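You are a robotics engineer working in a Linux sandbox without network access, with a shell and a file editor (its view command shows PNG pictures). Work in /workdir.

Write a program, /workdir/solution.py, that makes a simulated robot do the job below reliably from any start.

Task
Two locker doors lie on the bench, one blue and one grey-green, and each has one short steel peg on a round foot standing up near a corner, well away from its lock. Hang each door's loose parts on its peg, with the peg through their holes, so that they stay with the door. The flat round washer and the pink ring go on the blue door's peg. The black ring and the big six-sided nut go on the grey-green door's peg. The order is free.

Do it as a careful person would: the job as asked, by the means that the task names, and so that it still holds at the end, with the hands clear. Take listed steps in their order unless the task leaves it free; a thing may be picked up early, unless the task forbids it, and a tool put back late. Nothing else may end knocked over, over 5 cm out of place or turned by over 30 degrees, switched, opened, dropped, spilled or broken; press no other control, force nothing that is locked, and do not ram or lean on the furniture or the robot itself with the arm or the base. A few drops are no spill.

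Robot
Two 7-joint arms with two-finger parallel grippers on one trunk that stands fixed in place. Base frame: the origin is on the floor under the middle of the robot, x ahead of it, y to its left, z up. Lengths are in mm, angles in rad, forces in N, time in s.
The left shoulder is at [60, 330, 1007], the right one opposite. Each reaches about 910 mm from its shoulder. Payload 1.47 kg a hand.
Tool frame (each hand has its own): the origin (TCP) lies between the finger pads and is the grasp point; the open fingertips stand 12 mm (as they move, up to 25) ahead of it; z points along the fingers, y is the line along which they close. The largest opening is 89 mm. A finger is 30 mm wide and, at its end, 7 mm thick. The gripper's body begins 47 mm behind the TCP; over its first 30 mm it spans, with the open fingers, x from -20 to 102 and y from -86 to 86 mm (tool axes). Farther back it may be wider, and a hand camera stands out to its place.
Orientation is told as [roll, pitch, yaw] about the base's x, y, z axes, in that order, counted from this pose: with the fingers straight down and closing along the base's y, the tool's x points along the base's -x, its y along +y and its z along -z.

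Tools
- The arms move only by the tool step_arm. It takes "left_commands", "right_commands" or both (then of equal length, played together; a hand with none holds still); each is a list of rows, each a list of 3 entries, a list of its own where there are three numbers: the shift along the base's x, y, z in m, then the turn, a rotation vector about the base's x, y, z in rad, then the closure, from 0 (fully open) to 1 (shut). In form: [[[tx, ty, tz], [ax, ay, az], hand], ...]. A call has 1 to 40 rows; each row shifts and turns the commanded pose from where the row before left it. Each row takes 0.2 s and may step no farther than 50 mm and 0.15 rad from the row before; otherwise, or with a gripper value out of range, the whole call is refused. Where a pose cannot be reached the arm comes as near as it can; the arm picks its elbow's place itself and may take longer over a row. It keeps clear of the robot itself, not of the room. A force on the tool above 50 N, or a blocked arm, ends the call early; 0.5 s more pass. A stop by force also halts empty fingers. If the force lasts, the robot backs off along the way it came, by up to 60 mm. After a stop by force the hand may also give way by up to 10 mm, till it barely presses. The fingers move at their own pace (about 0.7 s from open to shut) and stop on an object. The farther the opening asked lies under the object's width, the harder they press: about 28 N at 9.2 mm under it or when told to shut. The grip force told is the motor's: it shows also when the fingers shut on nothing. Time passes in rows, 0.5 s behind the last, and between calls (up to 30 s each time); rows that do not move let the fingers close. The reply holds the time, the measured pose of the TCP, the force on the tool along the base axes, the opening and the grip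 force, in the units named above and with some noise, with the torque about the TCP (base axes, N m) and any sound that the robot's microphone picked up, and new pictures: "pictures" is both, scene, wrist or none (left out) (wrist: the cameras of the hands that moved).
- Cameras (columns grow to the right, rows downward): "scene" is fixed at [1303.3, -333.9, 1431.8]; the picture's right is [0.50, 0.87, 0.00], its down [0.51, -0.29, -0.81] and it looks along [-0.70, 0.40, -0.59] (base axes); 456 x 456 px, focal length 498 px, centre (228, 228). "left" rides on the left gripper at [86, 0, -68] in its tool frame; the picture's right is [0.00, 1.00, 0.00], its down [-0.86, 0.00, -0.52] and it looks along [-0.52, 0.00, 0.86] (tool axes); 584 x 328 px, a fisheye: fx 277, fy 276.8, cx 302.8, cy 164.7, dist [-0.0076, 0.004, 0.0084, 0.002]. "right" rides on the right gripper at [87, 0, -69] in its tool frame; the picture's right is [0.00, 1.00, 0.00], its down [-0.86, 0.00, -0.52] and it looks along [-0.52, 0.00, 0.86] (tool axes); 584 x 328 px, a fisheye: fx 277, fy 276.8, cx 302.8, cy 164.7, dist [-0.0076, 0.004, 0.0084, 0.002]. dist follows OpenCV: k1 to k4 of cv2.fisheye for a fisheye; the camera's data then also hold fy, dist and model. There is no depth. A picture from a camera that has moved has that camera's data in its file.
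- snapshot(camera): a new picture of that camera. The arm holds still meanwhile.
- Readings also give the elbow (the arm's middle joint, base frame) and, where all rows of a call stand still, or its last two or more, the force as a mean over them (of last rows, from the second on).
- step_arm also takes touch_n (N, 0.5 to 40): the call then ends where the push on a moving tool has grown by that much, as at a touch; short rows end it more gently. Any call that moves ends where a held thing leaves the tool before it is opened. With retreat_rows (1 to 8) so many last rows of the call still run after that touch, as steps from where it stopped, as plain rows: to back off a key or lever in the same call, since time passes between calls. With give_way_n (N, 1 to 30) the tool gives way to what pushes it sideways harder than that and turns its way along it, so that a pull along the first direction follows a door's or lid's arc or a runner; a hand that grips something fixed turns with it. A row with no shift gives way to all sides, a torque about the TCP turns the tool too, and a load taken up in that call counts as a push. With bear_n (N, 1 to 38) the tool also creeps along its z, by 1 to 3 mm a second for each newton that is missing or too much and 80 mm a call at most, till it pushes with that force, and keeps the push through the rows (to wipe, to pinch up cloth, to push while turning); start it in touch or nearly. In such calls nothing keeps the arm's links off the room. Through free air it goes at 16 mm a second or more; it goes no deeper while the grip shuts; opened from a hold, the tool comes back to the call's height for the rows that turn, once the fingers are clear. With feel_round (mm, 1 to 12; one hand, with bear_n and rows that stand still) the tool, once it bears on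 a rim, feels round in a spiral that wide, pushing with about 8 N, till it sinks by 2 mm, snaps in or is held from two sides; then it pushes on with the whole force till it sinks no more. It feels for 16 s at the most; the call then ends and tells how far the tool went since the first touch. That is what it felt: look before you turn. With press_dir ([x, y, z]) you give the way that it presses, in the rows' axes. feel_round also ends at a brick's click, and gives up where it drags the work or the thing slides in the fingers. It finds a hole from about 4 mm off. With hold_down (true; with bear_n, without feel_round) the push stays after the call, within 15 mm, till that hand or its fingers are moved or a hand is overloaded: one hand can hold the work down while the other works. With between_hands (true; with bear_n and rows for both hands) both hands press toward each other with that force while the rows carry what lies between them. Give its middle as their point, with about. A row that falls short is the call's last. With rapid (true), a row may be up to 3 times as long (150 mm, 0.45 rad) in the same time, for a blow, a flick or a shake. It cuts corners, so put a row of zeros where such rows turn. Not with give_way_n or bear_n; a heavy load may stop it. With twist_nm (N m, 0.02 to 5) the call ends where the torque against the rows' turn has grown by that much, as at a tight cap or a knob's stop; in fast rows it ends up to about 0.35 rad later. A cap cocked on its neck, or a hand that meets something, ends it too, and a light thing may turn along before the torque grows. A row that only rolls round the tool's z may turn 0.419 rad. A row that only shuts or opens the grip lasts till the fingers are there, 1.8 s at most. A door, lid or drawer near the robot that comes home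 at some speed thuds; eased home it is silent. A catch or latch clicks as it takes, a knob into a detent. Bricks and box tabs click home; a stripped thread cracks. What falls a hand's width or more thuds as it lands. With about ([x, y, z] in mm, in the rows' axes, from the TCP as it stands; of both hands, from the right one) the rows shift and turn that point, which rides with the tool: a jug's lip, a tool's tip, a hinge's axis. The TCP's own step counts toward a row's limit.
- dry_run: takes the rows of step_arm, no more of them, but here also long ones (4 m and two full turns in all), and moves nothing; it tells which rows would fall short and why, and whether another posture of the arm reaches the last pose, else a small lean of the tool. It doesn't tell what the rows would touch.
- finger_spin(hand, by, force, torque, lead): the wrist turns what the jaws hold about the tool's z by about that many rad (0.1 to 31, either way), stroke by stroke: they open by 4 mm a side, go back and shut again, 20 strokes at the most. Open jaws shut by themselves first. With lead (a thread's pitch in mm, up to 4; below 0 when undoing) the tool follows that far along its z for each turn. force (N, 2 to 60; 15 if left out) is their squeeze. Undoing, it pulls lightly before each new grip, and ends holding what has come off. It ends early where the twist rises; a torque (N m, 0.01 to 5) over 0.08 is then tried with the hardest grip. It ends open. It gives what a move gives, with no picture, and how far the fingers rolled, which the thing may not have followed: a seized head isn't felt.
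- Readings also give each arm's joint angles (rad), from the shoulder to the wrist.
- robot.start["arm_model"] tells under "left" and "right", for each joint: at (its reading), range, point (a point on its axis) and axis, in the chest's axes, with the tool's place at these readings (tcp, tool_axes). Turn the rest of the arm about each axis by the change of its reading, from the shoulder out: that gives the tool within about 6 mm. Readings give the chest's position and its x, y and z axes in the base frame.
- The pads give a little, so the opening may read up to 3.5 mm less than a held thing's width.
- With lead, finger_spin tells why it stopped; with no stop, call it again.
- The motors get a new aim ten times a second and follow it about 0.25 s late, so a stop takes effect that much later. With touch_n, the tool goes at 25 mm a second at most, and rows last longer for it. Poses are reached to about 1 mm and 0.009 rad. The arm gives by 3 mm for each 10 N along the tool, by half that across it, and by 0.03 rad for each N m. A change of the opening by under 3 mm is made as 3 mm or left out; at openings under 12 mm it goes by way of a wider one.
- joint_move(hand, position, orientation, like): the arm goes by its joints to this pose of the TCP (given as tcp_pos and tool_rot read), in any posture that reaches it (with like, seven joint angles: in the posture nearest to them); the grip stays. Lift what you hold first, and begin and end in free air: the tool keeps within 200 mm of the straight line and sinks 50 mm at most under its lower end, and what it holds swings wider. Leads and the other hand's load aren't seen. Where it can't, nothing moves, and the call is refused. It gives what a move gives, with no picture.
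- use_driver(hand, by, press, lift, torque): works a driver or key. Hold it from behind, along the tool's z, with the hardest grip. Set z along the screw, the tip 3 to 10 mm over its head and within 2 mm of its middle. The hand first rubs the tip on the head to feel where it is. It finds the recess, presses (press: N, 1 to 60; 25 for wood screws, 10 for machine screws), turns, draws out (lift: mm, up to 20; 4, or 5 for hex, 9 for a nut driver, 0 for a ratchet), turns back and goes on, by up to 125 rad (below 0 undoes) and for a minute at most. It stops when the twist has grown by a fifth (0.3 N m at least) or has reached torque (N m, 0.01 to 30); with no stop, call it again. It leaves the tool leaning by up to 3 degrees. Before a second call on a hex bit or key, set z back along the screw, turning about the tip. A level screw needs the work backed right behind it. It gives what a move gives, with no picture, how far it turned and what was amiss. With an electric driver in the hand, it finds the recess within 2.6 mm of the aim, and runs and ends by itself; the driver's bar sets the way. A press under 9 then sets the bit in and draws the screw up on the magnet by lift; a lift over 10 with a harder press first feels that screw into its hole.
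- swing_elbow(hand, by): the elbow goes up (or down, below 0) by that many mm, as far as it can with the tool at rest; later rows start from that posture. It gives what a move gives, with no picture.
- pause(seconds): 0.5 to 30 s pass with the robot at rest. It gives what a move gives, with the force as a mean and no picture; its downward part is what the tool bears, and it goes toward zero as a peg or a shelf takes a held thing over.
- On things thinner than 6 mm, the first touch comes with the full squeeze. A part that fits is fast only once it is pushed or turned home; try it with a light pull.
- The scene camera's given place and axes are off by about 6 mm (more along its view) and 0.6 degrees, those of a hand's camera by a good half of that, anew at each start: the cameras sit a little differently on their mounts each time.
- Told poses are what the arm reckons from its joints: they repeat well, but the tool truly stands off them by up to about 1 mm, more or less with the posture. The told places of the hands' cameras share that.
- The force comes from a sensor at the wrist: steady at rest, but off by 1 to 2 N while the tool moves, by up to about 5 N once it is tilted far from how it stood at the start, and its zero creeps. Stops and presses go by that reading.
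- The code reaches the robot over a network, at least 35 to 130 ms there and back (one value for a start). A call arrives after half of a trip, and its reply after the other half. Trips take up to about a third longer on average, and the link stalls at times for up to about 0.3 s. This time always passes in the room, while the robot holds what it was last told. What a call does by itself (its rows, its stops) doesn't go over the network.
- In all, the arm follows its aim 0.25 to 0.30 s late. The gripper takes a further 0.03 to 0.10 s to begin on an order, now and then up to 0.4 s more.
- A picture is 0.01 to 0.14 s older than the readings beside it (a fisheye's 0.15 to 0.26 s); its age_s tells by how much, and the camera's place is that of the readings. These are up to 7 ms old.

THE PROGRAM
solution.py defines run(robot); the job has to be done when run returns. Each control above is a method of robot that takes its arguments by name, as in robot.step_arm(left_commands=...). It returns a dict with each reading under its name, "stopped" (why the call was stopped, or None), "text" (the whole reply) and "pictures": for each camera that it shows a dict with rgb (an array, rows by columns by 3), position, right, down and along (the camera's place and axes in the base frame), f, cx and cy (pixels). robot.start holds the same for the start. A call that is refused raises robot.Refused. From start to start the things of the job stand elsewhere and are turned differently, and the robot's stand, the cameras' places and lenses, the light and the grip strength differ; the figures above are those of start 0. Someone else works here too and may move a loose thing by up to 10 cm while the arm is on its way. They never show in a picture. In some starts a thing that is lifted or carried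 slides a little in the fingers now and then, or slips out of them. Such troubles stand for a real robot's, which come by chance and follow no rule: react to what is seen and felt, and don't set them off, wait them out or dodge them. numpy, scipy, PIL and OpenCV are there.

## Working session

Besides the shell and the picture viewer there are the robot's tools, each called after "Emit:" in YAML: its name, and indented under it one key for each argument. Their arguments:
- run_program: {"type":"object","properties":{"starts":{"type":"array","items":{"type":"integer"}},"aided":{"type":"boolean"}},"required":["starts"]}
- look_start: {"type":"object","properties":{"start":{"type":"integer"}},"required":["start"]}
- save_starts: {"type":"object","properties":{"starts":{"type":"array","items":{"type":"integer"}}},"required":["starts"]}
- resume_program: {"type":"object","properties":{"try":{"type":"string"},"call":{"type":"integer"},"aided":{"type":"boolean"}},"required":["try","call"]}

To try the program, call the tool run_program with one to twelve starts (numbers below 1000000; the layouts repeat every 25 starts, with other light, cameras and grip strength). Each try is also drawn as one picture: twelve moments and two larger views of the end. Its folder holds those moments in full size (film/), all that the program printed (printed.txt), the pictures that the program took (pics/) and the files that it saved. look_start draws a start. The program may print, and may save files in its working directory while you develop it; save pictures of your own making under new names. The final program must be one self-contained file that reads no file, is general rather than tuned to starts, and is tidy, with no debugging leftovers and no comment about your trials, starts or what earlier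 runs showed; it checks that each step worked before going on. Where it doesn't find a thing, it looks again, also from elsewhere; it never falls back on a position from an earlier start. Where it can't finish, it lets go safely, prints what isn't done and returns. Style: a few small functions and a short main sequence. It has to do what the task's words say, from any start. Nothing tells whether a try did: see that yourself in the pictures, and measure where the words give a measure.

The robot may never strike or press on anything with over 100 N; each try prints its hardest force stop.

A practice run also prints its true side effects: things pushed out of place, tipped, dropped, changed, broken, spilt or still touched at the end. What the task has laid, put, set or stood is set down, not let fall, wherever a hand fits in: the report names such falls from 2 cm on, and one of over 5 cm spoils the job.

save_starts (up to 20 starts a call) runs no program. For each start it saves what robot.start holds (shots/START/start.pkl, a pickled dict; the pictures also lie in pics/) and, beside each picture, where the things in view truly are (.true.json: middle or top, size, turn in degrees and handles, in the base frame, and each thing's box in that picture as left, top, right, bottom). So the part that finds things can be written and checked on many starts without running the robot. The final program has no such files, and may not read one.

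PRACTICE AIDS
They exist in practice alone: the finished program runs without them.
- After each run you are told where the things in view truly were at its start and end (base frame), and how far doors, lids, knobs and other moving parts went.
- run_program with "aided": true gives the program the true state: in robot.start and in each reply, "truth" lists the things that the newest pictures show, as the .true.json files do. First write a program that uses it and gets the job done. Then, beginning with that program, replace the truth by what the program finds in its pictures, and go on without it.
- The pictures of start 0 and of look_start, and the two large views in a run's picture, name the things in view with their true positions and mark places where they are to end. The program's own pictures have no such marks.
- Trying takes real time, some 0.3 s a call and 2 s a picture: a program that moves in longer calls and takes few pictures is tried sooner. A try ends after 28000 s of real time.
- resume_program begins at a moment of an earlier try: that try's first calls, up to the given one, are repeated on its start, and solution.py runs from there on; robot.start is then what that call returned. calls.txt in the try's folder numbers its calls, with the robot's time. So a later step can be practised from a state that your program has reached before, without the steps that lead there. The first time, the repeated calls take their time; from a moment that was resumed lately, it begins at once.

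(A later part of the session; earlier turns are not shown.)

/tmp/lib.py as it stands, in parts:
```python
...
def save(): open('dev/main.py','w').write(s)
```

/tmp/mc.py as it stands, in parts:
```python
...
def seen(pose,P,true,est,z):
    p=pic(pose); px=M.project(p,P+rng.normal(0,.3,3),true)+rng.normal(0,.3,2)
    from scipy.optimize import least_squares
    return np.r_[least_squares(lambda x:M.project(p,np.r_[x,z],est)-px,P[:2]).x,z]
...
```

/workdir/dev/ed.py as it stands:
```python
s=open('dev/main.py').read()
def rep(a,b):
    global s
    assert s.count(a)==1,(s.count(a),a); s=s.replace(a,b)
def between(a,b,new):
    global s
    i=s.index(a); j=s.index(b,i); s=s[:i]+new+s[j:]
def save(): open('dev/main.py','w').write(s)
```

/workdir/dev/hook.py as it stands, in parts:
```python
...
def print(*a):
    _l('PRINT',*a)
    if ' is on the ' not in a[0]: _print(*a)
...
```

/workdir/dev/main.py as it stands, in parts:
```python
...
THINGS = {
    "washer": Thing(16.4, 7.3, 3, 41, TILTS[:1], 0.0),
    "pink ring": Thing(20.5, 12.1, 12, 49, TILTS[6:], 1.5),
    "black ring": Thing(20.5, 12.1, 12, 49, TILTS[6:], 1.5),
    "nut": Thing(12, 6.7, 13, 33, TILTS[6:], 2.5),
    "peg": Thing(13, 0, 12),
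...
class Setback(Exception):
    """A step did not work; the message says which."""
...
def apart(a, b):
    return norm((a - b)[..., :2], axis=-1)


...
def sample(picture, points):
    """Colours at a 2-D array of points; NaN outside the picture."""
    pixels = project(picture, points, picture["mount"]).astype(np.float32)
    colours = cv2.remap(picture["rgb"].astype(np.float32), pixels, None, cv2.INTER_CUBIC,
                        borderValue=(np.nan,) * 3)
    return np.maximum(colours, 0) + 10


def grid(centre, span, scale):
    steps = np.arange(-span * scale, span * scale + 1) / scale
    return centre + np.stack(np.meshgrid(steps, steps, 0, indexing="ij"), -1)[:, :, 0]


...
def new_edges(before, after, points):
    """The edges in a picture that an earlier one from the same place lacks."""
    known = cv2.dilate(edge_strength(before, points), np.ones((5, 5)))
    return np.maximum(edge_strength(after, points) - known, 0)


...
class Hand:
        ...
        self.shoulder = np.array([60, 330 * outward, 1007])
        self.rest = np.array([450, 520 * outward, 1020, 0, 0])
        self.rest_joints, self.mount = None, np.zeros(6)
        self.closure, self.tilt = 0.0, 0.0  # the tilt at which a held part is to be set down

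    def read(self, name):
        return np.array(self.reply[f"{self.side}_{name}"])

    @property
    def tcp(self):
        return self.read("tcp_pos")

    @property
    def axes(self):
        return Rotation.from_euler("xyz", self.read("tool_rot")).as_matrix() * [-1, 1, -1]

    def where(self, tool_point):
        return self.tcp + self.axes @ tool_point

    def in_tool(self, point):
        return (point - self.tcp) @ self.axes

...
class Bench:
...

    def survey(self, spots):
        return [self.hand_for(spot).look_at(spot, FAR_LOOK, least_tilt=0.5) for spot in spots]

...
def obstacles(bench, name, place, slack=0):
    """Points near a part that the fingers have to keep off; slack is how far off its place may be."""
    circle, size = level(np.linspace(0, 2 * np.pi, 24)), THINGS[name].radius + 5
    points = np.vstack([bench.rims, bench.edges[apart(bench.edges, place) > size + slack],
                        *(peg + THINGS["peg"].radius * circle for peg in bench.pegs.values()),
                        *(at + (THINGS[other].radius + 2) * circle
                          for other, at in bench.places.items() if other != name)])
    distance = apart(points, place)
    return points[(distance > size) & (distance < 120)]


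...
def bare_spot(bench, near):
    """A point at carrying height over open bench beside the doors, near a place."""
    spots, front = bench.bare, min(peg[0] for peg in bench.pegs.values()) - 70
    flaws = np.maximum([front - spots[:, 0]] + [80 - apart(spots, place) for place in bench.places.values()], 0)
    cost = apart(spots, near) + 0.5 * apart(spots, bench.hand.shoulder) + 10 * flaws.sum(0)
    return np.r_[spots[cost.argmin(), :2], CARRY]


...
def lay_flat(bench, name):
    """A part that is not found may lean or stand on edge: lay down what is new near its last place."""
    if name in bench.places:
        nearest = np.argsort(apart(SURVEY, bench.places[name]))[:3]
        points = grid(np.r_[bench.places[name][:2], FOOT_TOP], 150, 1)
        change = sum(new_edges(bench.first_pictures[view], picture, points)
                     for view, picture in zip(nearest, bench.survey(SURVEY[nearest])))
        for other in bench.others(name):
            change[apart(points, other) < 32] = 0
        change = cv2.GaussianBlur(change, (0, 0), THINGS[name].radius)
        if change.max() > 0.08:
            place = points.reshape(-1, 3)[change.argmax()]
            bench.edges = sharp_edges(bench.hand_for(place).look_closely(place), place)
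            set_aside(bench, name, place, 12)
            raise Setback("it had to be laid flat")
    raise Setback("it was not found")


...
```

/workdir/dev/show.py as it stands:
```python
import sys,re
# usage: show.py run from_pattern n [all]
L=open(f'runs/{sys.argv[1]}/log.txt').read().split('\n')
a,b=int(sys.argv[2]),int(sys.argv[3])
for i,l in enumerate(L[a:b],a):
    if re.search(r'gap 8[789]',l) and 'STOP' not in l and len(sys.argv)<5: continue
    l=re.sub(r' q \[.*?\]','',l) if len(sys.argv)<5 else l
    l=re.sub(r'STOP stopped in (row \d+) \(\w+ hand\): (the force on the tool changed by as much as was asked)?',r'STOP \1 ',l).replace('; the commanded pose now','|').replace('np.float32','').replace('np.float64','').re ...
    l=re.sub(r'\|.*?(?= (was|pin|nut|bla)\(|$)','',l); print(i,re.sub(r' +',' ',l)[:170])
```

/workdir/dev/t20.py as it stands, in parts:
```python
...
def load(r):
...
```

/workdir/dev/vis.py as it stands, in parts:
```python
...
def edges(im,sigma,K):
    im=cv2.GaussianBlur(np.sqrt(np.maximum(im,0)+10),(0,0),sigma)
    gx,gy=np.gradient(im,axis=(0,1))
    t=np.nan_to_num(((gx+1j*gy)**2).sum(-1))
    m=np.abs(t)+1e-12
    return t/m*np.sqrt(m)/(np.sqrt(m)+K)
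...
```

```bash
cd /workdir; python3 dev/show.py 019_start44 1830 1850 | cut -c1-160; python3 dev/show.py 019_start44 1924 1941 | cut -c1-160;  python3 dev/show.py 019_start44 2497 2514 | cut -c1-160; cat > dev/t22.py <<'E'
import sys,pickle,re; sys.path.insert(0,'dev')
import main as M, numpy as np, cv2
from PIL import Image
def cases(runs):
    out=[]
    for r in runs:
        P=pickle.load(open(f'runs/{r}/log.pkl','rb')); L=open(f'runs/{r}/log.txt').read().split('\n'); last={}
        for i,l in enumerate(L):
            m=re.match(r'LAY_FLAT (washer|nut|pink ring|black ring)$',l)
            if not m: continue
            ns=[int(x) for x in re.findall(r'PIC(\d+)','\n'.join(L[i:i+30]))][:3]
            ts=[P[n]['truth'].get(m[1]) for n in ns]; t=next((t for t in ts if t),None)
            if not t or last.get(m[1])==t['centre'] or t['centre'][2]<700: continue
            last[m[1]]=t['centre']
            pairs=[(min(P[:15],key=lambda f:np.linalg.norm(f['position']-P[n]['position'])),P[n]) for n in ns]
            out.append((r,m[1],t,pairs))
    return out
if __name__=='__main__':
    C=cases(sys.argv[1:]); pickle.dump(C,open('/tmp/cases2.pkl','wb')); T=[]
    for r,name,t,pairs in C:
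        c=np.array(t['centre']); pts=M.grid(np.r_[c[:2],795],70,1)
        ch=[M.new_edges(a,b,pts) for a,b in pairs]
        g=cv2.GaussianBlur(sum(ch),(0,0),M.THINGS[name].radius,borderType=cv2.BORDER_CONSTANT)
        print(r,name,c,t['tilt'],(pts.reshape(-1,3)[g.argmax()]-c)[:2].astype(int).tolist(),round(float(g.max()),3),round(float(g[70,70]),3))
        T.append(np.hstack([np.nan_to_num(M.sample(b,pts)).clip(0,255).astype(np.uint8) for a,b in pairs]+[np.dstack([np.uint8(255*x.clip(0,1)) for x in ch])]))
    T+=[T[0]*0]*(-len(T)%2)
    Image.fromarray(np.vstack([np.hstack(T[i:i+2]) for i in range(0,len(T),2)])).save('/tmp/a.png')
E
python3 dev/t22.py 019_start27 019_start44 019_start55
```

```text
1830 SET_ASIDE black ring [616.24 -242.97 795.0]
1831 BARE_SPOT [616.24 -242.97 795.0]
1832 BARE_SPOT -> [627.33 -169.0 828.0]
1833 PLAN_GRASP [616.24 -242.97 792.0] [627.33 -169.0 828.0]
1834 PLAN_GRASP -> [623.69 -220.15 805.4 1.26 0.0]
1836  2796.6 r tcp [624.2 -220.9 860.4] rot [-0.0 0.0 -1.89] gap 72.8 F [0.2 -0.3 -0.6] 
1837  2805.5 r tcp [624.1 -220.6 798.5] rot [-0.0 0.0 -1.89] gap 72.8 F [-0.3 -0.2 0.0] STOP row 40 
1838  2806.3 r tcp [623.6 -220.7 807.3] rot [-0.0 0.0 -1.89] gap 72.8 F [0.0 -0.4 -0.5] 
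1839  2807.7 r tcp [623.7 -220.8 807.4] rot [-0.0 0.0 -1.89] gap 0.0 F [0.0 -0.5 -0.6] bla(611,-251,771 y-173 t90)
1840 LIFT
1841  2808.5 r tcp [623.5 -220.9 810.5] rot [-0.0 0.0 -1.89] gap 0.0 F [0.0 -0.4 -0.5] bla(611,-251,771 y-173 t90)
1842  2810.9 r tcp [623.6 -220.7 835.1] rot [-0.0 0.0 -1.89] gap 0.0 F [0.1 -0.3 -0.6] bla(611,-251,771 y-173 t90)
1843  2811.9 r tcp [623.6 -220.7 835.0] rot [-0.0 0.0 -1.89] gap 10.0 F [0.2 -0.2 -0.7] bla(611,-251,771 y-173 t90)
1844 LIFT SETBACK it did not come up with the fingers
1845 SET_ASIDE SETBACK it did not come up with the fingers
1846 LAY_FLAT SETBACK it did not come up with the fingers
1847 PRINT Setback with the black ring: it did not come up with the fingers.
1848 LET_GO
1849  2813.1 r tcp [623.6 -220.7 835.0] rot [-0.0 0.0 -1.89] gap 10.0 F [0.1 -0.4 -0.5] bla(611,-251,771 y-173 t90)
1924 BARE_SPOT [617.3 -242.2 795.0]
1925 BARE_SPOT -> [653.33 -151.0 828.0]
1926 PLAN_GRASP [617.3 -242.2 792.0] [653.33 -151.0 828.0]
1927 PLAN_GRASP -> [622.25 -226.98 805.4 1.26 0.0]
1929  2938.6 r tcp [622.6 -227.3 861.1] rot [-0.0 0.0 -1.88] gap 72.5 F [-0.1 -0.5 -0.7] 
1930  2947.5 r tcp [623.3 -226.9 798.6] rot [-0.0 0.0 -1.88] gap 72.5 F [0.1 -0.6 -0.2] STOP row 40 
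1931  2948.3 r tcp [622.9 -227.8 806.5] rot [-0.0 0.0 -1.88] gap 72.5 F [-0.1 -0.5 -0.8] 
1932  2949.7 r tcp [622.8 -227.2 807.0] rot [-0.0 0.0 -1.88] gap 0.0 F [0.0 -0.7 -0.7] bla(599,-252,771 y-175 t90)
1933 LIFT
1934  2950.5 r tcp [622.7 -227.3 810.1] rot [-0.0 0.0 -1.88] gap 0.0 F [-0.1 -0.7 -0.9] bla(599,-252,771 y-175 t90)
1935  2952.9 r tcp [623.0 -227.3 835.4] rot [-0.0 0.0 -1.88] gap 0.0 F [-0.2 -0.6 -0.8] 
1936  2953.9 r tcp [623.1 -227.2 835.5] rot [-0.0 0.0 -1.88] gap 10.0 F [-0.2 -0.5 -0.8] 
1937 LIFT SETBACK it did not come up with the fingers
1938 SET_ASIDE SETBACK it did not come up with the fingers
1939 LAY_FLAT SETBACK it did not come up with the fingers
1940 PRINT Setback with the black ring: it did not come up with the fingers.
2497 BARE_SPOT [605.98 -241.72 795.0]
2498 BARE_SPOT -> [627.33 -153.0 828.0]
2499 PLAN_GRASP [605.98 -241.72 792.0] [627.33 -153.0 828.0]
2500 PLAN_GRASP -> [617.7 -220.78 805.4 1.06 0.0]
2502  3807.6 r tcp [617.5 -221.5 859.8] rot [0.0 -0.0 -2.07] gap 72.8 F [-0.2 -1.1 -0.8] 
2503  3816.3 r tcp [617.6 -221.5 798.4] rot [0.0 -0.0 -2.07] gap 72.8 F [-0.2 -0.9 -0.6] STOP row 40 
2504  3817.1 r tcp [617.2 -221.6 806.4] rot [-0.0 -0.0 -2.07] gap 72.5 F [-0.2 -0.9 -0.9] 
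2505  3818.5 r tcp [617.0 -221.6 807.4] rot [-0.0 -0.0 -2.07] gap 0.0 F [-0.2 -1.0 -0.8] bla(599,-252,771 y-175 t90)
2506 LIFT
2507  3819.3 r tcp [617.1 -221.6 809.8] rot [-0.0 -0.0 -2.07] gap 0.0 F [-0.4 -0.9 -1.0] bla(599,-252,771 y-175 t90)
2508  3821.7 r tcp [617.1 -221.3 835.8] rot [-0.0 -0.0 -2.07] gap 0.0 F [-0.2 -1.0 -0.8] 
2509  3822.7 r tcp [617.1 -221.3 835.7] rot [-0.0 -0.0 -2.07] gap 10.0 F [-0.2 -1.0 -0.8] 
2510 LIFT SETBACK it did not come up with the fingers
2511 SET_ASIDE SETBACK it did not come up with the fingers
2512 LAY_FLAT SETBACK it did not come up with the fingers
2513 PRINT Setback with the black ring: it did not come up with the fingers.
019_start27 washer [657. 165. 792.] 32 [-2, 2] 0.173 0.171
019_start27 black ring [ 545. -362.  798.] 90 [-6, -3] 0.304 0.293
019_start44 washer [694. 185. 797.] 64 [10, -4] 0.126 0.112
019_start44 nut [ 669. -253.  792.] 90 [0, 8] 0.097 0.083
019_start44 nut [ 629. -183.  792.] 90 [-2, -3] 0.337 0.327
019_start44 black ring [ 611. -251.  798.] 90 [6, 9] 0.08 0.074
019_start44 black ring [ 599. -252.  798.] 90 [7, 10] 0.079 0.072
019_start55 pink ring [606. 276. 798.] 90 [2, -1] 0.181 0.18
```

View /tmp/a.png

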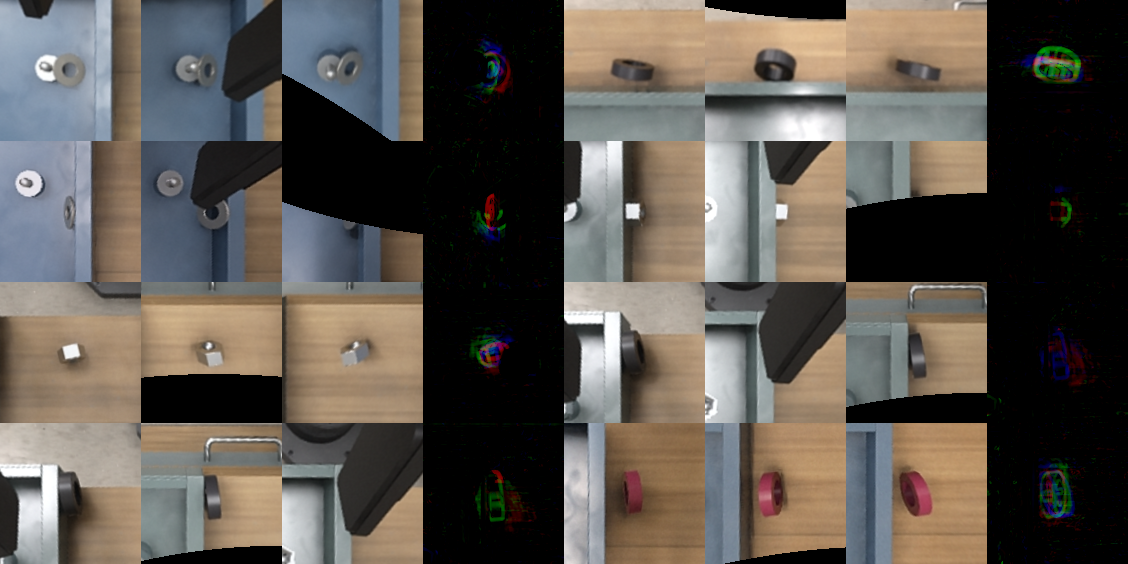

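```bash
cd /workdir; cat > dev/t23.py <<'E'
import sys,pickle,re; sys.path.insert(0,'dev')
import main as M, numpy as np, cv2
from PIL import Image
T=[]
for r in ('018_start25','018_start27','018_start33','019_start27','019_start44','019_start55'):
    P=pickle.load(open(f'runs/{r}/log.pkl','rb')); L=open(f'runs/{r}/log.txt').read().split('\n'); seen=set()
    for i,l in enumerate(L):
        m=re.match(r'LAY_FLAT (washer|nut|pink ring|black ring)$',l)
        if not m or m[1] in seen: continue
        seen.add(m[1])
        ns=[int(x) for x in re.findall(r'PIC(\d+)','\n'.join(L[i:i+30]))][:3]
        tr={}
        for p in P[:ns[-1]+1]: tr.update(p['truth'])
        t0={}
        for p in P[:15]: t0.update(p['truth'])
        pairs=[(min(P[:15],key=lambda f:np.linalg.norm(f['position']-P[n]['position'])),P[n]) for n in ns]
        c=np.mean([b['position'] for a,b in pairs],0); pts=M.grid(np.r_[c[:2],795],150,1)
        ch=sum(M.new_edges(a,b,pts) for a,b in pairs)
        for n,t in tr.items():
            if 'peg' not in n and (n==m[1] or np.linalg.norm(np.array(t['centre'])-t0[n]['centre'])>3): ch[M.apart(pts,np.array(t['centre']))<(45 if n==m[1] else 32)]=0
        g=cv2.GaussianBlur(ch,(0,0),M.THINGS[m[1]].radius)
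        print(r,m[1],round(float(g.max()),3),pts.reshape(-1,3)[g.argmax()].astype(int).tolist(),round(float(np.median(g)),3), tr[m[1]]['centre'])
        T.append(np.uint8(255*ch.clip(0,1)))
T+=[T[0]*0]*(-len(T)%5)
Image.fromarray(np.vstack([np.hstack(T[i:i+5]) for i in range(0,len(T),5)])).save('/tmp/a.png')
E
python3 dev/t23.py
```

```text
018_start25 washer 0.012 [773, 286, 795] 0.005 [654.0, 114.0, 794.0]
018_start25 black ring 0.012 [700, -342, 795] 0.006 [742.0, -291.0, 801.0]
018_start27 nut 0.022 [663, -243, 795] 0.005 [592.0, -392.0, 795.0]
018_start33 washer 0.014 [440, -118, 795] 0.005 [810.0, 255.0, 1.0]
018_start33 pink ring 0.012 [475, -15, 795] 0.005 [594.0, 180.0, 801.0]
018_start33 nut 0.013 [630, -416, 795] 0.004 [492.0, -389.0, 792.0]
019_start27 washer 0.013 [583, 284, 795] 0.003 [657.0, 165.0, 792.0]
019_start27 black ring 0.013 [408, -478, 795] 0.004 [545.0, -362.0, 798.0]
019_start44 washer 0.027 [604, 286, 795] 0.004 [694.0, 185.0, 797.0]
019_start44 pink ring 0.044 [408, -117, 795] 0.004 [554.0, 740.0, 18.0]
019_start44 nut 0.014 [512, -227, 795] 0.003 [669.0, -253.0, 792.0]
019_start44 black ring 0.007 [669, -169, 795] 0.003 [611.0, -251.0, 798.0]
019_start55 pink ring 0.012 [632, 90, 795] 0.004 [606.0, 276.0, 798.0]
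```

```bash
cd /workdir; python3 - <<'E'
import sys; sys.path.insert(0,'dev')
from ed import *
rep('bench.places[name]))[:3]','bench.places[name]))[:4]')
rep('change.max() > 0.08','change.max() > 0.055')
rep('''    return points[(distance > size) & (distance < 120)]''','''    return points[(distance > size) & (distance < 120) & (points[:, 0] > bench.front - 5)]''')
rep('''    def survey(self, spots):''','''    @property
    def front(self):
        """The x of the doors' near edges. Before them there is only bench, and then its edge."""
        return min(peg[0] for peg in self.pegs.values()) - 90

    def survey(self, spots):''')
rep('''    spots, front = bench.bare, min(peg[0] for peg in bench.pegs.values()) - 70
    flaws = np.maximum([front - spots[:, 0]] + [80 - apart(spots, place) for place in bench.places.values()], 0)
''','''    spots = bench.bare
    flaws = np.maximum([bench.front + 30 - spots[:, 0], *(80 - apart(spots, at) for at in bench.places.values())], 0)
''')
rep('''            raise Setback("it had to be laid flat")
    raise''','''            raise Setback("it had to be laid flat")
    bench.attempts[name] += 4  # an odd number in all, so that the next search looks from elsewhere
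    raise''')
save()
E
cat dev/main.py dev/hook.py > solution.py; python3 -c "import solution"
```

```text
(no output)
```

Emit:
run_program:
  starts: [50,52,53,56,57,59,63,69]
  aided: true

```text
start 50: the program ran to its end; ended at 106 s after 52 calls; force stops 0; side effects: none; picture: runs/020_start50/film.png
truly, at the start (base frame, mm): washer middle [722.0, 383.0, 781.0], turned 85.0 degrees; blue locker door's stay stud middle [754.0, 145.0, 796.0], turned -90.0 degrees; handle ring middle [624.0, 8.0, 786.0], turned -152.0 degrees; black handle ring middle [850.0, -165.0, 786.0], turned -94.0 degrees; teal locker door's stay stud middle [754.0, -325.0, 796.0], turned -90.0 degrees; big nut middle [692.0, -120.0, 786.0], turned -154.0 degrees
truly, at the end (base frame, mm): washer middle [722.0, 383.0, 781.0], turned 85.0 degrees; blue locker door's stay stud middle [754.0, 145.0, 796.0], turned -90.0 degrees; handle ring middle [624.0, 8.0, 786.0], turned -152.0 degrees; black handle ring middle [850.0, -165.0, 786.0], turned -94.0 degrees; teal locker door's stay stud middle [754.0, -325.0, 796.0], turned -90.0 degrees; big nut middle [692.0, -120.0, 786.0], turned -154.0 degrees; near latch rod of the blue locker door middle [756.0, -13.0, 793.0], slid to 0.0 (shut 0.0, open 16.0); latch spindle of the blue locker door middle [894.0, 15.0, 809.0], turned to 0.0 degrees (shut 0.0, open 60.0); blue locker door middle [894.0, 60.0, 795.0], turned -90.0 degrees; far latch rod of the blue locker door middle [1032.0, -13.0, 793.0], slid to -0.0 (shut 0.0, open 16.0); left bench drawer middle [741.0, 303.0, 650.0], slid to 0.0 (shut 0.0, open 328.0); middle bench drawer middle [740.0, -190.0, 650.0], slid to 0.0 (shut 0.0, open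 328.0); near latch rod of the teal locker door middle [756.0, -483.0, 793.0], slid to 0.0 (shut 0.0, open 16.0); blue lock cover middle [1044.0, 325.0, 798.0], turned -88.0 degrees
truly, parts that move: near latch rod of the teal locker door slides from 0 (shut) to 16 (open) mm: 0 at the start, 0 to 0 on the way, 0 at the end; middle bench drawer slides from 0 (shut) to 328 (open) mm: 0 at the start, 0 to 0 on the way, 0 at the end; near latch rod of the blue locker door slides from 0 (shut) to 16 (open) mm: 0 at the start, 0 to 0 on the way, 0 at the end; right bench drawer slides from 0 (shut) to 328 (open) mm: 0 at the start, 0 to 0 on the way, 0 at the end; far latch rod of the teal locker door slides from 0 (shut) to 16 (open) mm: 0 at the start, 0 to 0 on the way, 0 at the end; latch spindle of the blue locker door turns from 0 (shut) to 60 (open) degrees: 0 at the start, 0 to 0 on the way, 0 at the end; far latch rod of the blue locker door slides from 0 (shut) to 16 (open) mm: -0 at the start, -0 to -0 on the way, -0 at the end; left bench drawer slides from 0 (shut) to 328 (open) mm: 0 at the start, 0 to 0 on the way, 0 at the end
Stopping: the left hand fell short of its goal.
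The washer is NOT seen on the blue door's peg.
The pink ring is NOT seen on the blue door's peg.
The nut is NOT seen on the grey-green door's peg.
The black ring is NOT seen on the grey-green door's peg.
TRUE washer [-32, 238] z780 t0 | pink ring [-130, -137] z780 t0 | nut [-62, 205] z780 t0 | black ring [96, 160] z780 t0

start 52: the program ran to its end; ended at 418 s after 218 calls; force stops 0; side effects: none; picture: runs/020_start52/film.png
truly, at the start (base frame, mm): washer middle [532.0, 281.0, 781.0], turned 55.0 degrees; blue locker door's stay stud middle [655.0, 145.0, 796.0], turned -90.0 degrees; handle ring middle [655.0, -182.0, 786.0], turned 6.0 degrees; black handle ring middle [897.0, -198.0, 786.0], turned 122.0 degrees; teal locker door's stay stud middle [655.0, -325.0, 796.0], turned -90.0 degrees; big nut middle [686.0, -129.0, 786.0], turned -2.0 degrees; near latch rod of the blue locker door middle [657.0, -13.0, 793.0], slid to 0.0 (shut 0.0, open 16.0); slotted screw middle [695.0, -455.0, 822.0], turned 90.0 degrees; near latch rod of the teal locker door middle [657.0, -483.0, 793.0], slid to 0.0 (shut 0.0, open 16.0); middle bench drawer middle [640.0, -190.0, 650.0], slid to 0.0 (shut 0.0, open 328.0); teal locker door middle [795.0, -410.0, 795.0], turned -90.0 degrees; lock cover middle [795.0, -455.0, 804.0], turned -90.0 degrees; latch spindle of the blue locker door middle [795.0, 15.0, 809.0], turned to 0.0 degrees (shut 0.0, open 60.0); blue locker door middle [795.0, 60.0, 795.0], turned -90.0 degrees; left bench drawer middle [641.0, 303.0, 650.0], slid to 0.0 (shut 0.0, open 328.0)
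truly, at the end (base frame, mm): washer middle [654.0, 145.0, 796.0], turned 51.0 degrees; blue locker door's stay stud middle [655.0, 145.0, 796.0], turned -90.0 degrees; handle ring middle [654.0, 146.0, 804.0], turned 40.0 degrees; black handle ring middle [654.0, -323.0, 801.0], turned 119.0 degrees; teal locker door's stay stud middle [655.0, -325.0, 796.0], turned -90.0 degrees; big nut middle [654.0, -323.0, 801.0], turned -1.0 degrees; near latch rod of the teal locker door middle [657.0, -483.0, 793.0], slid to 0.0 (shut 0.0, open 16.0); slotted screw middle [695.0, -455.0, 822.0], turned 90.0 degrees; lock cover middle [795.0, -455.0, 804.0], turned -90.0 degrees; teal locker door middle [795.0, -410.0, 795.0], turned -90.0 degrees; right bench drawer middle [640.0, -684.0, 650.0], slid to 0.0 (shut 0.0, open 328.0)
truly, parts that move: near latch rod of the blue locker door slides from 0 (shut) to 16 (open) mm: 0 at the start, 0 to 0 on the way, 0 at the end; near latch rod of the teal locker door slides from 0 (shut) to 16 (open) mm: 0 at the start, 0 to 0 on the way, 0 at the end; middle bench drawer slides from 0 (shut) to 328 (open) mm: 0 at the start, 0 to 0 on the way, 0 at the end; latch spindle of the blue locker door turns from 0 (shut) to 60 (open) degrees: 0 at the start, 0 to 0 on the way, 0 at the end; left bench drawer slides from 0 (shut) to 328 (open) mm: 0 at the start, 0 to 0 on the way, 0 at the end; right bench drawer slides from 0 (shut) to 328 (open) mm: 0 at the start, 0 to 0 on the way, 0 at the end; far latch rod of the teal locker door slides from 0 (shut) to 16 (open) mm: 0 at the start, 0 to 0 on the way, 0 at the end; far latch rod of the blue locker door slides from 0 (shut) to 16 (open) mm: -0 at the start, -0 to -0 on the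 way, 0 at the end
Setback with the nut: stopped in row 5 (right hand): the held thing left the tool.
TRUE washer [-1, 0] z795 t0 | pink ring [-1, 1] z798 t0 | nut [-1, 2] z795 t0 | black ring [-1, 2] z795 t0

start 53: the program ran to its end; ended at 400 s after 210 calls; force stops 0; side effects: none; picture: runs/020_start53/film.png
truly, at the start (base frame, mm): washer middle [691.0, 162.0, 781.0], turned -142.0 degrees; blue locker door's stay stud middle [620.0, 53.0, 796.0], turned -90.0 degrees; handle ring middle [583.0, -253.0, 786.0], turned 119.0 degrees; black handle ring middle [929.0, -218.0, 786.0], turned -167.0 degrees; teal locker door's stay stud middle [620.0, -417.0, 796.0], turned -90.0 degrees; big nut middle [500.0, -285.0, 786.0], turned -174.0 degrees; near latch rod of the blue locker door middle [622.0, -105.0, 793.0], slid to 0.0 (shut 0.0, open 16.0); slotted screw middle [660.0, -547.0, 822.0], turned 90.0 degrees; blue locker door middle [760.0, -32.0, 795.0], turned -90.0 degrees; near latch rod of the teal locker door middle [622.0, -575.0, 793.0], slid to 0.0 (shut 0.0, open 16.0); latch spindle of the blue locker door middle [760.0, -77.0, 809.0], turned to 0.0 degrees (shut 0.0, open 60.0); middle bench drawer middle [640.0, -240.0, 650.0], slid to 0.0 (shut 0.0, open 328.0); teal locker door middle [760.0, -502.0, 795.0], turned -90.0 degrees; lock cover middle [760.0, -547.0, 804.0], turned -90.0 degrees
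truly, at the end (base frame, mm): washer middle [600.0, 84.0, 796.0], turned -174.0 degrees; blue locker door's stay stud middle [601.0, 84.0, 796.0], turned -92.0 degrees; handle ring middle [600.0, 84.0, 804.0], turned 158.0 degrees; black handle ring middle [620.0, -416.0, 805.0], turned 170.0 degrees; teal locker door's stay stud middle [620.0, -417.0, 796.0], turned -90.0 degrees; big nut middle [620.0, -416.0, 801.0], turned 170.0 degrees; slotted screw middle [660.0, -547.0, 822.0], turned 90.0 degrees; near latch rod of the teal locker door middle [622.0, -575.0, 793.0], slid to 0.0 (shut 0.0, open 16.0); lock cover middle [760.0, -547.0, 804.0], turned -90.0 degrees; teal locker door middle [760.0, -502.0, 795.0], turned -90.0 degrees
truly, parts that move: near latch rod of the blue locker door slides from 0 (shut) to 16 (open) mm: 0 at the start, 0 to 0 on the way, 0 at the end; near latch rod of the teal locker door slides from 0 (shut) to 16 (open) mm: 0 at the start, 0 to 0 on the way, 0 at the end; latch spindle of the blue locker door turns from 0 (shut) to 60 (open) degrees: 0 at the start, 0 to 0 on the way, 0 at the end; middle bench drawer slides from 0 (shut) to 328 (open) mm: 0 at the start, 0 to 0 on the way, 0 at the end; right bench drawer slides from 0 (shut) to 328 (open) mm: 0 at the start, 0 to 0 on the way, 0 at the end; far latch rod of the teal locker door slides from 0 (shut) to 16 (open) mm: 0 at the start, 0 to 0 on the way, 0 at the end; far latch rod of the blue locker door slides from 0 (shut) to 16 (open) mm: -0 at the start, -0 to -0 on the way, 0 at the end; left bench drawer slides from 0 (shut) to 328 (open) mm: 0 at the start, 0 to 0 on the way, 0 at the end
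Setback with the washer: the washer is not where it was expected.
TRUE washer [-1, 0] z795 t0 | pink ring [-1, 0] z798 t0 | nut [0, 1] z795 t0 | black ring [0, 1] z798 t1

start 56: the program ran to its end; ended at 464 s after 241 calls; force stops 0; side effects: none; picture: runs/020_start56/film.png
truly, at the start (base frame, mm): washer middle [739.0, 430.0, 781.0], turned -18.0 degrees; blue locker door's stay stud middle [639.0, 195.0, 796.0], turned -90.0 degrees; handle ring middle [555.0, -82.0, 786.0], turned -101.0 degrees; black handle ring middle [806.0, -138.0, 786.0], turned 20.0 degrees; teal locker door's stay stud middle [639.0, -275.0, 796.0], turned -90.0 degrees; big nut middle [614.0, -175.0, 786.0], turned -62.0 degrees; near latch rod of the blue locker door middle [641.0, 37.0, 793.0], slid to 0.0 (shut 0.0, open 16.0); near latch rod of the teal locker door middle [641.0, -433.0, 793.0], slid to 0.0 (shut 0.0, open 16.0)
truly, at the end (base frame, mm): washer middle [639.0, 195.0, 796.0], turned -36.0 degrees; blue locker door's stay stud middle [639.0, 195.0, 796.0], turned -90.0 degrees; handle ring middle [637.0, 195.0, 804.0], turned -74.0 degrees; black handle ring middle [640.0, -273.0, 801.0], turned 4.0 degrees; teal locker door's stay stud middle [639.0, -275.0, 796.0], turned -90.0 degrees; big nut middle [640.0, -273.0, 801.0], turned -56.0 degrees; near latch rod of the teal locker door middle [641.0, -433.0, 793.0], slid to -0.0 (shut 0.0, open 16.0); slotted screw middle [679.0, -405.0, 822.0], turned 90.0 degrees; lock cover middle [779.0, -405.0, 804.0], turned -90.0 degrees; teal locker door middle [779.0, -360.0, 795.0], turned -90.0 degrees
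truly, parts that move: near latch rod of the blue locker door slides from 0 (shut) to 16 (open) mm: 0 at the start, 0 to 0 on the way, 0 at the end; near latch rod of the teal locker door slides from 0 (shut) to 16 (open) mm: 0 at the start, 0 to 0 on the way, -0 at the end; right bench drawer slides from 0 (shut) to 328 (open) mm: 0 at the start, 0 to 0 on the way, 0 at the end; far latch rod of the teal locker door slides from 0 (shut) to 16 (open) mm: 0 at the start, 0 to 0 on the way, 0 at the end; middle bench drawer slides from 0 (shut) to 328 (open) mm: 0 at the start, 0 to 0 on the way, 0 at the end; far latch rod of the blue locker door slides from 0 (shut) to 16 (open) mm: -0 at the start, -0 to -0 on the way, 0 at the end; latch spindle of the blue locker door turns from 0 (shut) to 60 (open) degrees: 0 at the start, 0 to 0 on the way, 0 at the end; left bench drawer slides from 0 (shut) to 328 (open) mm: 0 at the start, 0 to 0 on the way, 0 at the end
Setback with the washer: the fingers did not get it.
Setback with the washer: the fingers did not get it.
Setback with the washer: the fingers did not get it.
TRUE washer [0, 0] z795 t0 | pink ring [-2, 0] z798 t0 | nut [1, 2] z795 t0 | black ring [1, 2] z795 t0

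start 57: the program ran to its end; ended at 359 s after 189 calls; force stops 0; side effects: none; picture: runs/020_start57/film.png
truly, at the start (base frame, mm): washer middle [589.0, 397.0, 781.0], turned 175.0 degrees; blue locker door's stay stud middle [620.0, 101.0, 796.0], turned -90.0 degrees; handle ring middle [703.0, -176.0, 786.0], turned 114.0 degrees; black handle ring middle [797.0, -225.0, 786.0], turned -64.0 degrees; teal locker door's stay stud middle [620.0, -369.0, 796.0], turned -90.0 degrees; big nut middle [631.0, -243.0, 786.0], turned -151.0 degrees; slotted screw middle [660.0, -499.0, 822.0], turned 90.0 degrees; near latch rod of the teal locker door middle [622.0, -527.0, 793.0], slid to 0.0 (shut 0.0, open 16.0); near latch rod of the blue locker door middle [622.0, -57.0, 793.0], slid to 0.0 (shut 0.0, open 16.0); teal locker door middle [760.0, -454.0, 795.0], turned -90.0 degrees; lock cover middle [760.0, -499.0, 804.0], turned -90.0 degrees; middle bench drawer middle [640.0, -190.0, 650.0], slid to 0.0 (shut 0.0, open 328.0); latch spindle of the blue locker door middle [760.0, -29.0, 809.0], turned to 0.0 degrees (shut 0.0, open 60.0); blue locker door middle [760.0, 16.0, 795.0], turned -90.0 degrees
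truly, at the end (base frame, mm): washer middle [619.0, 101.0, 796.0], turned 137.0 degrees; blue locker door's stay stud middle [620.0, 101.0, 796.0], turned -90.0 degrees; handle ring middle [619.0, 102.0, 804.0], turned 83.0 degrees; black handle ring middle [622.0, -367.0, 801.0], turned -65.0 degrees; teal locker door's stay stud middle [620.0, -369.0, 796.0], turned -90.0 degrees; big nut middle [622.0, -367.0, 801.0], turned 175.0 degrees; near latch rod of the teal locker door middle [622.0, -527.0, 793.0], slid to 0.0 (shut 0.0, open 16.0); slotted screw middle [660.0, -499.0, 822.0], turned 90.0 degrees; lock cover middle [760.0, -499.0, 804.0], turned -90.0 degrees; teal locker door middle [760.0, -454.0, 795.0], turned -90.0 degrees; right bench drawer middle [640.0, -684.0, 650.0], slid to 0.0 (shut 0.0, open 328.0)
truly, parts that move: near latch rod of the teal locker door slides from 0 (shut) to 16 (open) mm: 0 at the start, 0 to 0 on the way, 0 at the end; near latch rod of the blue locker door slides from 0 (shut) to 16 (open) mm: 0 at the start, 0 to 0 on the way, -0 at the end; middle bench drawer slides from 0 (shut) to 328 (open) mm: 0 at the start, 0 to 0 on the way, 0 at the end; latch spindle of the blue locker door turns from 0 (shut) to 60 (open) degrees: 0 at the start, 0 to 0 on the way, -0 at the end; right bench drawer slides from 0 (shut) to 328 (open) mm: 0 at the start, 0 to 0 on the way, 0 at the end; far latch rod of the teal locker door slides from 0 (shut) to 16 (open) mm: 0 at the start, 0 to 0 on the way, -0 at the end; far latch rod of the blue locker door slides from 0 (shut) to 16 (open) mm: -0 at the start, -0 to -0 on the way, -0 at the end; left bench drawer slides from 0 (shut) to 328 (open) mm: 0 at the start, 0 to 0 on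 the way, 0 at the end
TRUE washer [-1, 0] z795 t0 | pink ring [-1, 1] z798 t0 | nut [2, 2] z795 t0 | black ring [2, 2] z795 t0

start 59: the program ran to its end; ended at 384 s after 199 calls; force stops 0; side effects: none; picture: runs/020_start59/film.png
truly, at the start (base frame, mm): washer middle [544.0, 185.0, 781.0], turned -82.0 degrees; blue locker door's stay stud middle [620.0, 56.0, 796.0], turned -90.0 degrees; handle ring middle [556.0, -241.0, 786.0], turned 89.0 degrees; black handle ring middle [758.0, -296.0, 786.0], turned 75.0 degrees; teal locker door's stay stud middle [620.0, -414.0, 796.0], turned -90.0 degrees; big nut middle [703.0, -306.0, 786.0], turned 80.0 degrees; near latch rod of the blue locker door middle [622.0, -102.0, 793.0], slid to 0.0 (shut 0.0, open 16.0); near latch rod of the teal locker door middle [622.0, -572.0, 793.0], slid to 0.0 (shut 0.0, open 16.0)
truly, at the end (base frame, mm): washer middle [619.0, 56.0, 796.0], turned -92.0 degrees; blue locker door's stay stud middle [620.0, 56.0, 796.0], turned -90.0 degrees; handle ring middle [619.0, 56.0, 804.0], turned 113.0 degrees; black handle ring middle [622.0, -412.0, 801.0], turned 49.0 degrees; teal locker door's stay stud middle [620.0, -414.0, 796.0], turned -90.0 degrees; big nut middle [622.0, -412.0, 801.0], turned 49.0 degrees; slotted screw middle [660.0, -544.0, 822.0], turned 90.0 degrees; near latch rod of the teal locker door middle [622.0, -572.0, 793.0], slid to 0.0 (shut 0.0, open 16.0); lock cover middle [760.0, -544.0, 804.0], turned -90.0 degrees; teal locker door middle [760.0, -499.0, 795.0], turned -90.0 degrees
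truly, parts that move: near latch rod of the blue locker door slides from 0 (shut) to 16 (open) mm: 0 at the start, 0 to 0 on the way, -0 at the end; near latch rod of the teal locker door slides from 0 (shut) to 16 (open) mm: 0 at the start, 0 to 0 on the way, 0 at the end; middle bench drawer slides from 0 (shut) to 328 (open) mm: 0 at the start, 0 to 0 on the way, 0 at the end; right bench drawer slides from 0 (shut) to 328 (open) mm: 0 at the start, 0 to 0 on the way, 0 at the end; far latch rod of the teal locker door slides from 0 (shut) to 16 (open) mm: 0 at the start, 0 to 0 on the way, 0 at the end; latch spindle of the blue locker door turns from 0 (shut) to 60 (open) degrees: 0 at the start, 0 to 0 on the way, -0 at the end; far latch rod of the blue locker door slides from 0 (shut) to 16 (open) mm: -0 at the start, -0 to -0 on the way, -0 at the end; left bench drawer slides from 0 (shut) to 328 (open) mm: 0 at the start, 0 to 0 on the way, 0 at the end
TRUE washer [-1, 0] z795 t0 | pink ring [-1, 0] z798 t0 | nut [2, 2] z795 t0 | black ring [2, 2] z795 t0

start 63: the program ran to its end; ended at 482 s after 249 calls; force stops 0; side effects: none; picture: runs/020_start63/film.png
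truly, at the start (base frame, mm): washer middle [638.0, 447.0, 781.0], turned -7.0 degrees; blue locker door's stay stud middle [620.0, 102.0, 796.0], turned -90.0 degrees; handle ring middle [554.0, -170.0, 786.0], turned 27.0 degrees; black handle ring middle [806.0, -265.0, 786.0], turned 4.0 degrees; teal locker door's stay stud middle [620.0, -368.0, 796.0], turned -90.0 degrees; big nut middle [617.0, -170.0, 786.0], turned -69.0 degrees; slotted screw middle [660.0, -498.0, 822.0], turned 90.0 degrees; near latch rod of the teal locker door middle [622.0, -526.0, 793.0], slid to 0.0 (shut 0.0, open 16.0); teal locker door middle [760.0, -453.0, 795.0], turned -90.0 degrees; lock cover middle [760.0, -498.0, 804.0], turned -90.0 degrees; near latch rod of the blue locker door middle [622.0, -56.0, 793.0], slid to 0.0 (shut 0.0, open 16.0); middle bench drawer middle [640.0, -190.0, 650.0], slid to 0.0 (shut 0.0, open 328.0); latch spindle of the blue locker door middle [760.0, -28.0, 809.0], turned to 0.0 degrees (shut 0.0, open 60.0); blue locker door middle [760.0, 17.0, 795.0], turned -90.0 degrees; far latch rod of the teal locker door middle [898.0, -526.0, 793.0], slid to 0.0 (shut 0.0, open 16.0)
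truly, at the end (base frame, mm): washer middle [618.0, 103.0, 796.0], turned -33.0 degrees; blue locker door's stay stud middle [620.0, 102.0, 796.0], turned -90.0 degrees; handle ring middle [619.0, 103.0, 804.0], turned 79.0 degrees; black handle ring middle [621.0, -365.0, 801.0], turned -66.0 degrees; teal locker door's stay stud middle [620.0, -368.0, 796.0], turned -90.0 degrees; big nut middle [621.0, -365.0, 801.0], turned -6.0 degrees; near latch rod of the teal locker door middle [622.0, -526.0, 793.0], slid to 0.0 (shut 0.0, open 16.0); slotted screw middle [660.0, -498.0, 822.0], turned 90.0 degrees; lock cover middle [760.0, -498.0, 804.0], turned -90.0 degrees; teal locker door middle [760.0, -453.0, 795.0], turned -90.0 degrees; right bench drawer middle [640.0, -683.0, 650.0], slid to 0.0 (shut 0.0, open 328.0)
truly, parts that move: near latch rod of the teal locker door slides from 0 (shut) to 16 (open) mm: 0 at the start, 0 to 0 on the way, 0 at the end; near latch rod of the blue locker door slides from 0 (shut) to 16 (open) mm: 0 at the start, 0 to 0 on the way, 0 at the end; middle bench drawer slides from 0 (shut) to 328 (open) mm: 0 at the start, 0 to 0 on the way, 0 at the end; latch spindle of the blue locker door turns from 0 (shut) to 60 (open) degrees: 0 at the start, 0 to 0 on the way, 0 at the end; far latch rod of the teal locker door slides from 0 (shut) to 16 (open) mm: 0 at the start, 0 to 0 on the way, 0 at the end; right bench drawer slides from 0 (shut) to 328 (open) mm: 0 at the start, 0 to 0 on the way, 0 at the end; far latch rod of the blue locker door slides from 0 (shut) to 16 (open) mm: -0 at the start, -0 to -0 on the way, 0 at the end; left bench drawer slides from 0 (shut) to 328 (open) mm: 0 at the start, 0 to 0 on the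 way, 0 at the end
Setback with the washer: the fingers did not get it.
TRUE washer [-2, 1] z795 t0 | pink ring [-1, 1] z798 t0 | nut [1, 3] z795 t0 | black ring [1, 3] z795 t0

start 69: the program ran to its end; ended at 520 s after 270 calls; force stops 0; side effects: none; picture: runs/020_start69/film.png
truly, at the start (base frame, mm): washer middle [646.0, 394.0, 781.0], turned 101.0 degrees; blue locker door's stay stud middle [665.0, 145.0, 796.0], turned -90.0 degrees; handle ring middle [758.0, -170.0, 786.0], turned 56.0 degrees; black handle ring middle [913.0, -171.0, 786.0], turned -59.0 degrees; teal locker door's stay stud middle [665.0, -325.0, 796.0], turned -90.0 degrees; big nut middle [639.0, -161.0, 786.0], turned 101.0 degrees; near latch rod of the blue locker door middle [667.0, -13.0, 793.0], slid to 0.0 (shut 0.0, open 16.0)
truly, at the end (base frame, mm): washer middle [665.0, 145.0, 796.0], turned 24.0 degrees; blue locker door's stay stud middle [665.0, 145.0, 796.0], turned -90.0 degrees; handle ring middle [665.0, 146.0, 804.0], turned 82.0 degrees; black handle ring middle [666.0, -323.0, 801.0], turned -60.0 degrees; teal locker door's stay stud middle [665.0, -325.0, 796.0], turned -90.0 degrees; big nut middle [666.0, -323.0, 801.0], turned 120.0 degrees; near latch rod of the teal locker door middle [667.0, -483.0, 793.0], slid to 0.0 (shut 0.0, open 16.0); slotted screw middle [705.0, -455.0, 822.0], turned 90.0 degrees; lock cover middle [805.0, -455.0, 804.0], turned -90.0 degrees; teal locker door middle [805.0, -410.0, 795.0], turned -90.0 degrees
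truly, parts that move: near latch rod of the blue locker door slides from 0 (shut) to 16 (open) mm: 0 at the start, 0 to 0 on the way, 0 at the end; near latch rod of the teal locker door slides from 0 (shut) to 16 (open) mm: 0 at the start, 0 to 0 on the way, 0 at the end; far latch rod of the teal locker door slides from 0 (shut) to 16 (open) mm: 0 at the start, 0 to 0 on the way, 0 at the end; middle bench drawer slides from 0 (shut) to 328 (open) mm: 0 at the start, 0 to 0 on the way, 0 at the end; right bench drawer slides from 0 (shut) to 328 (open) mm: 0 at the start, 0 to 0 on the way, 0 at the end; far latch rod of the blue locker door slides from 0 (shut) to 16 (open) mm: -0 at the start, -0 to -0 on the way, 0 at the end; latch spindle of the blue locker door turns from 0 (shut) to 60 (open) degrees: 0 at the start, 0 to 0 on the way, 0 at the end; left bench drawer slides from 0 (shut) to 328 (open) mm: 0 at the start, 0 to 0 on the way, 0 at the end
Setback with the washer: stopped in row 2 (left hand): the held thing left the tool.
Setback with the washer: it did not come up with the fingers.
TRUE washer [0, 0] z795 t180 | pink ring [0, 1] z798 t0 | nut [1, 2] z795 t0 | black ring [1, 2] z795 t0
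```

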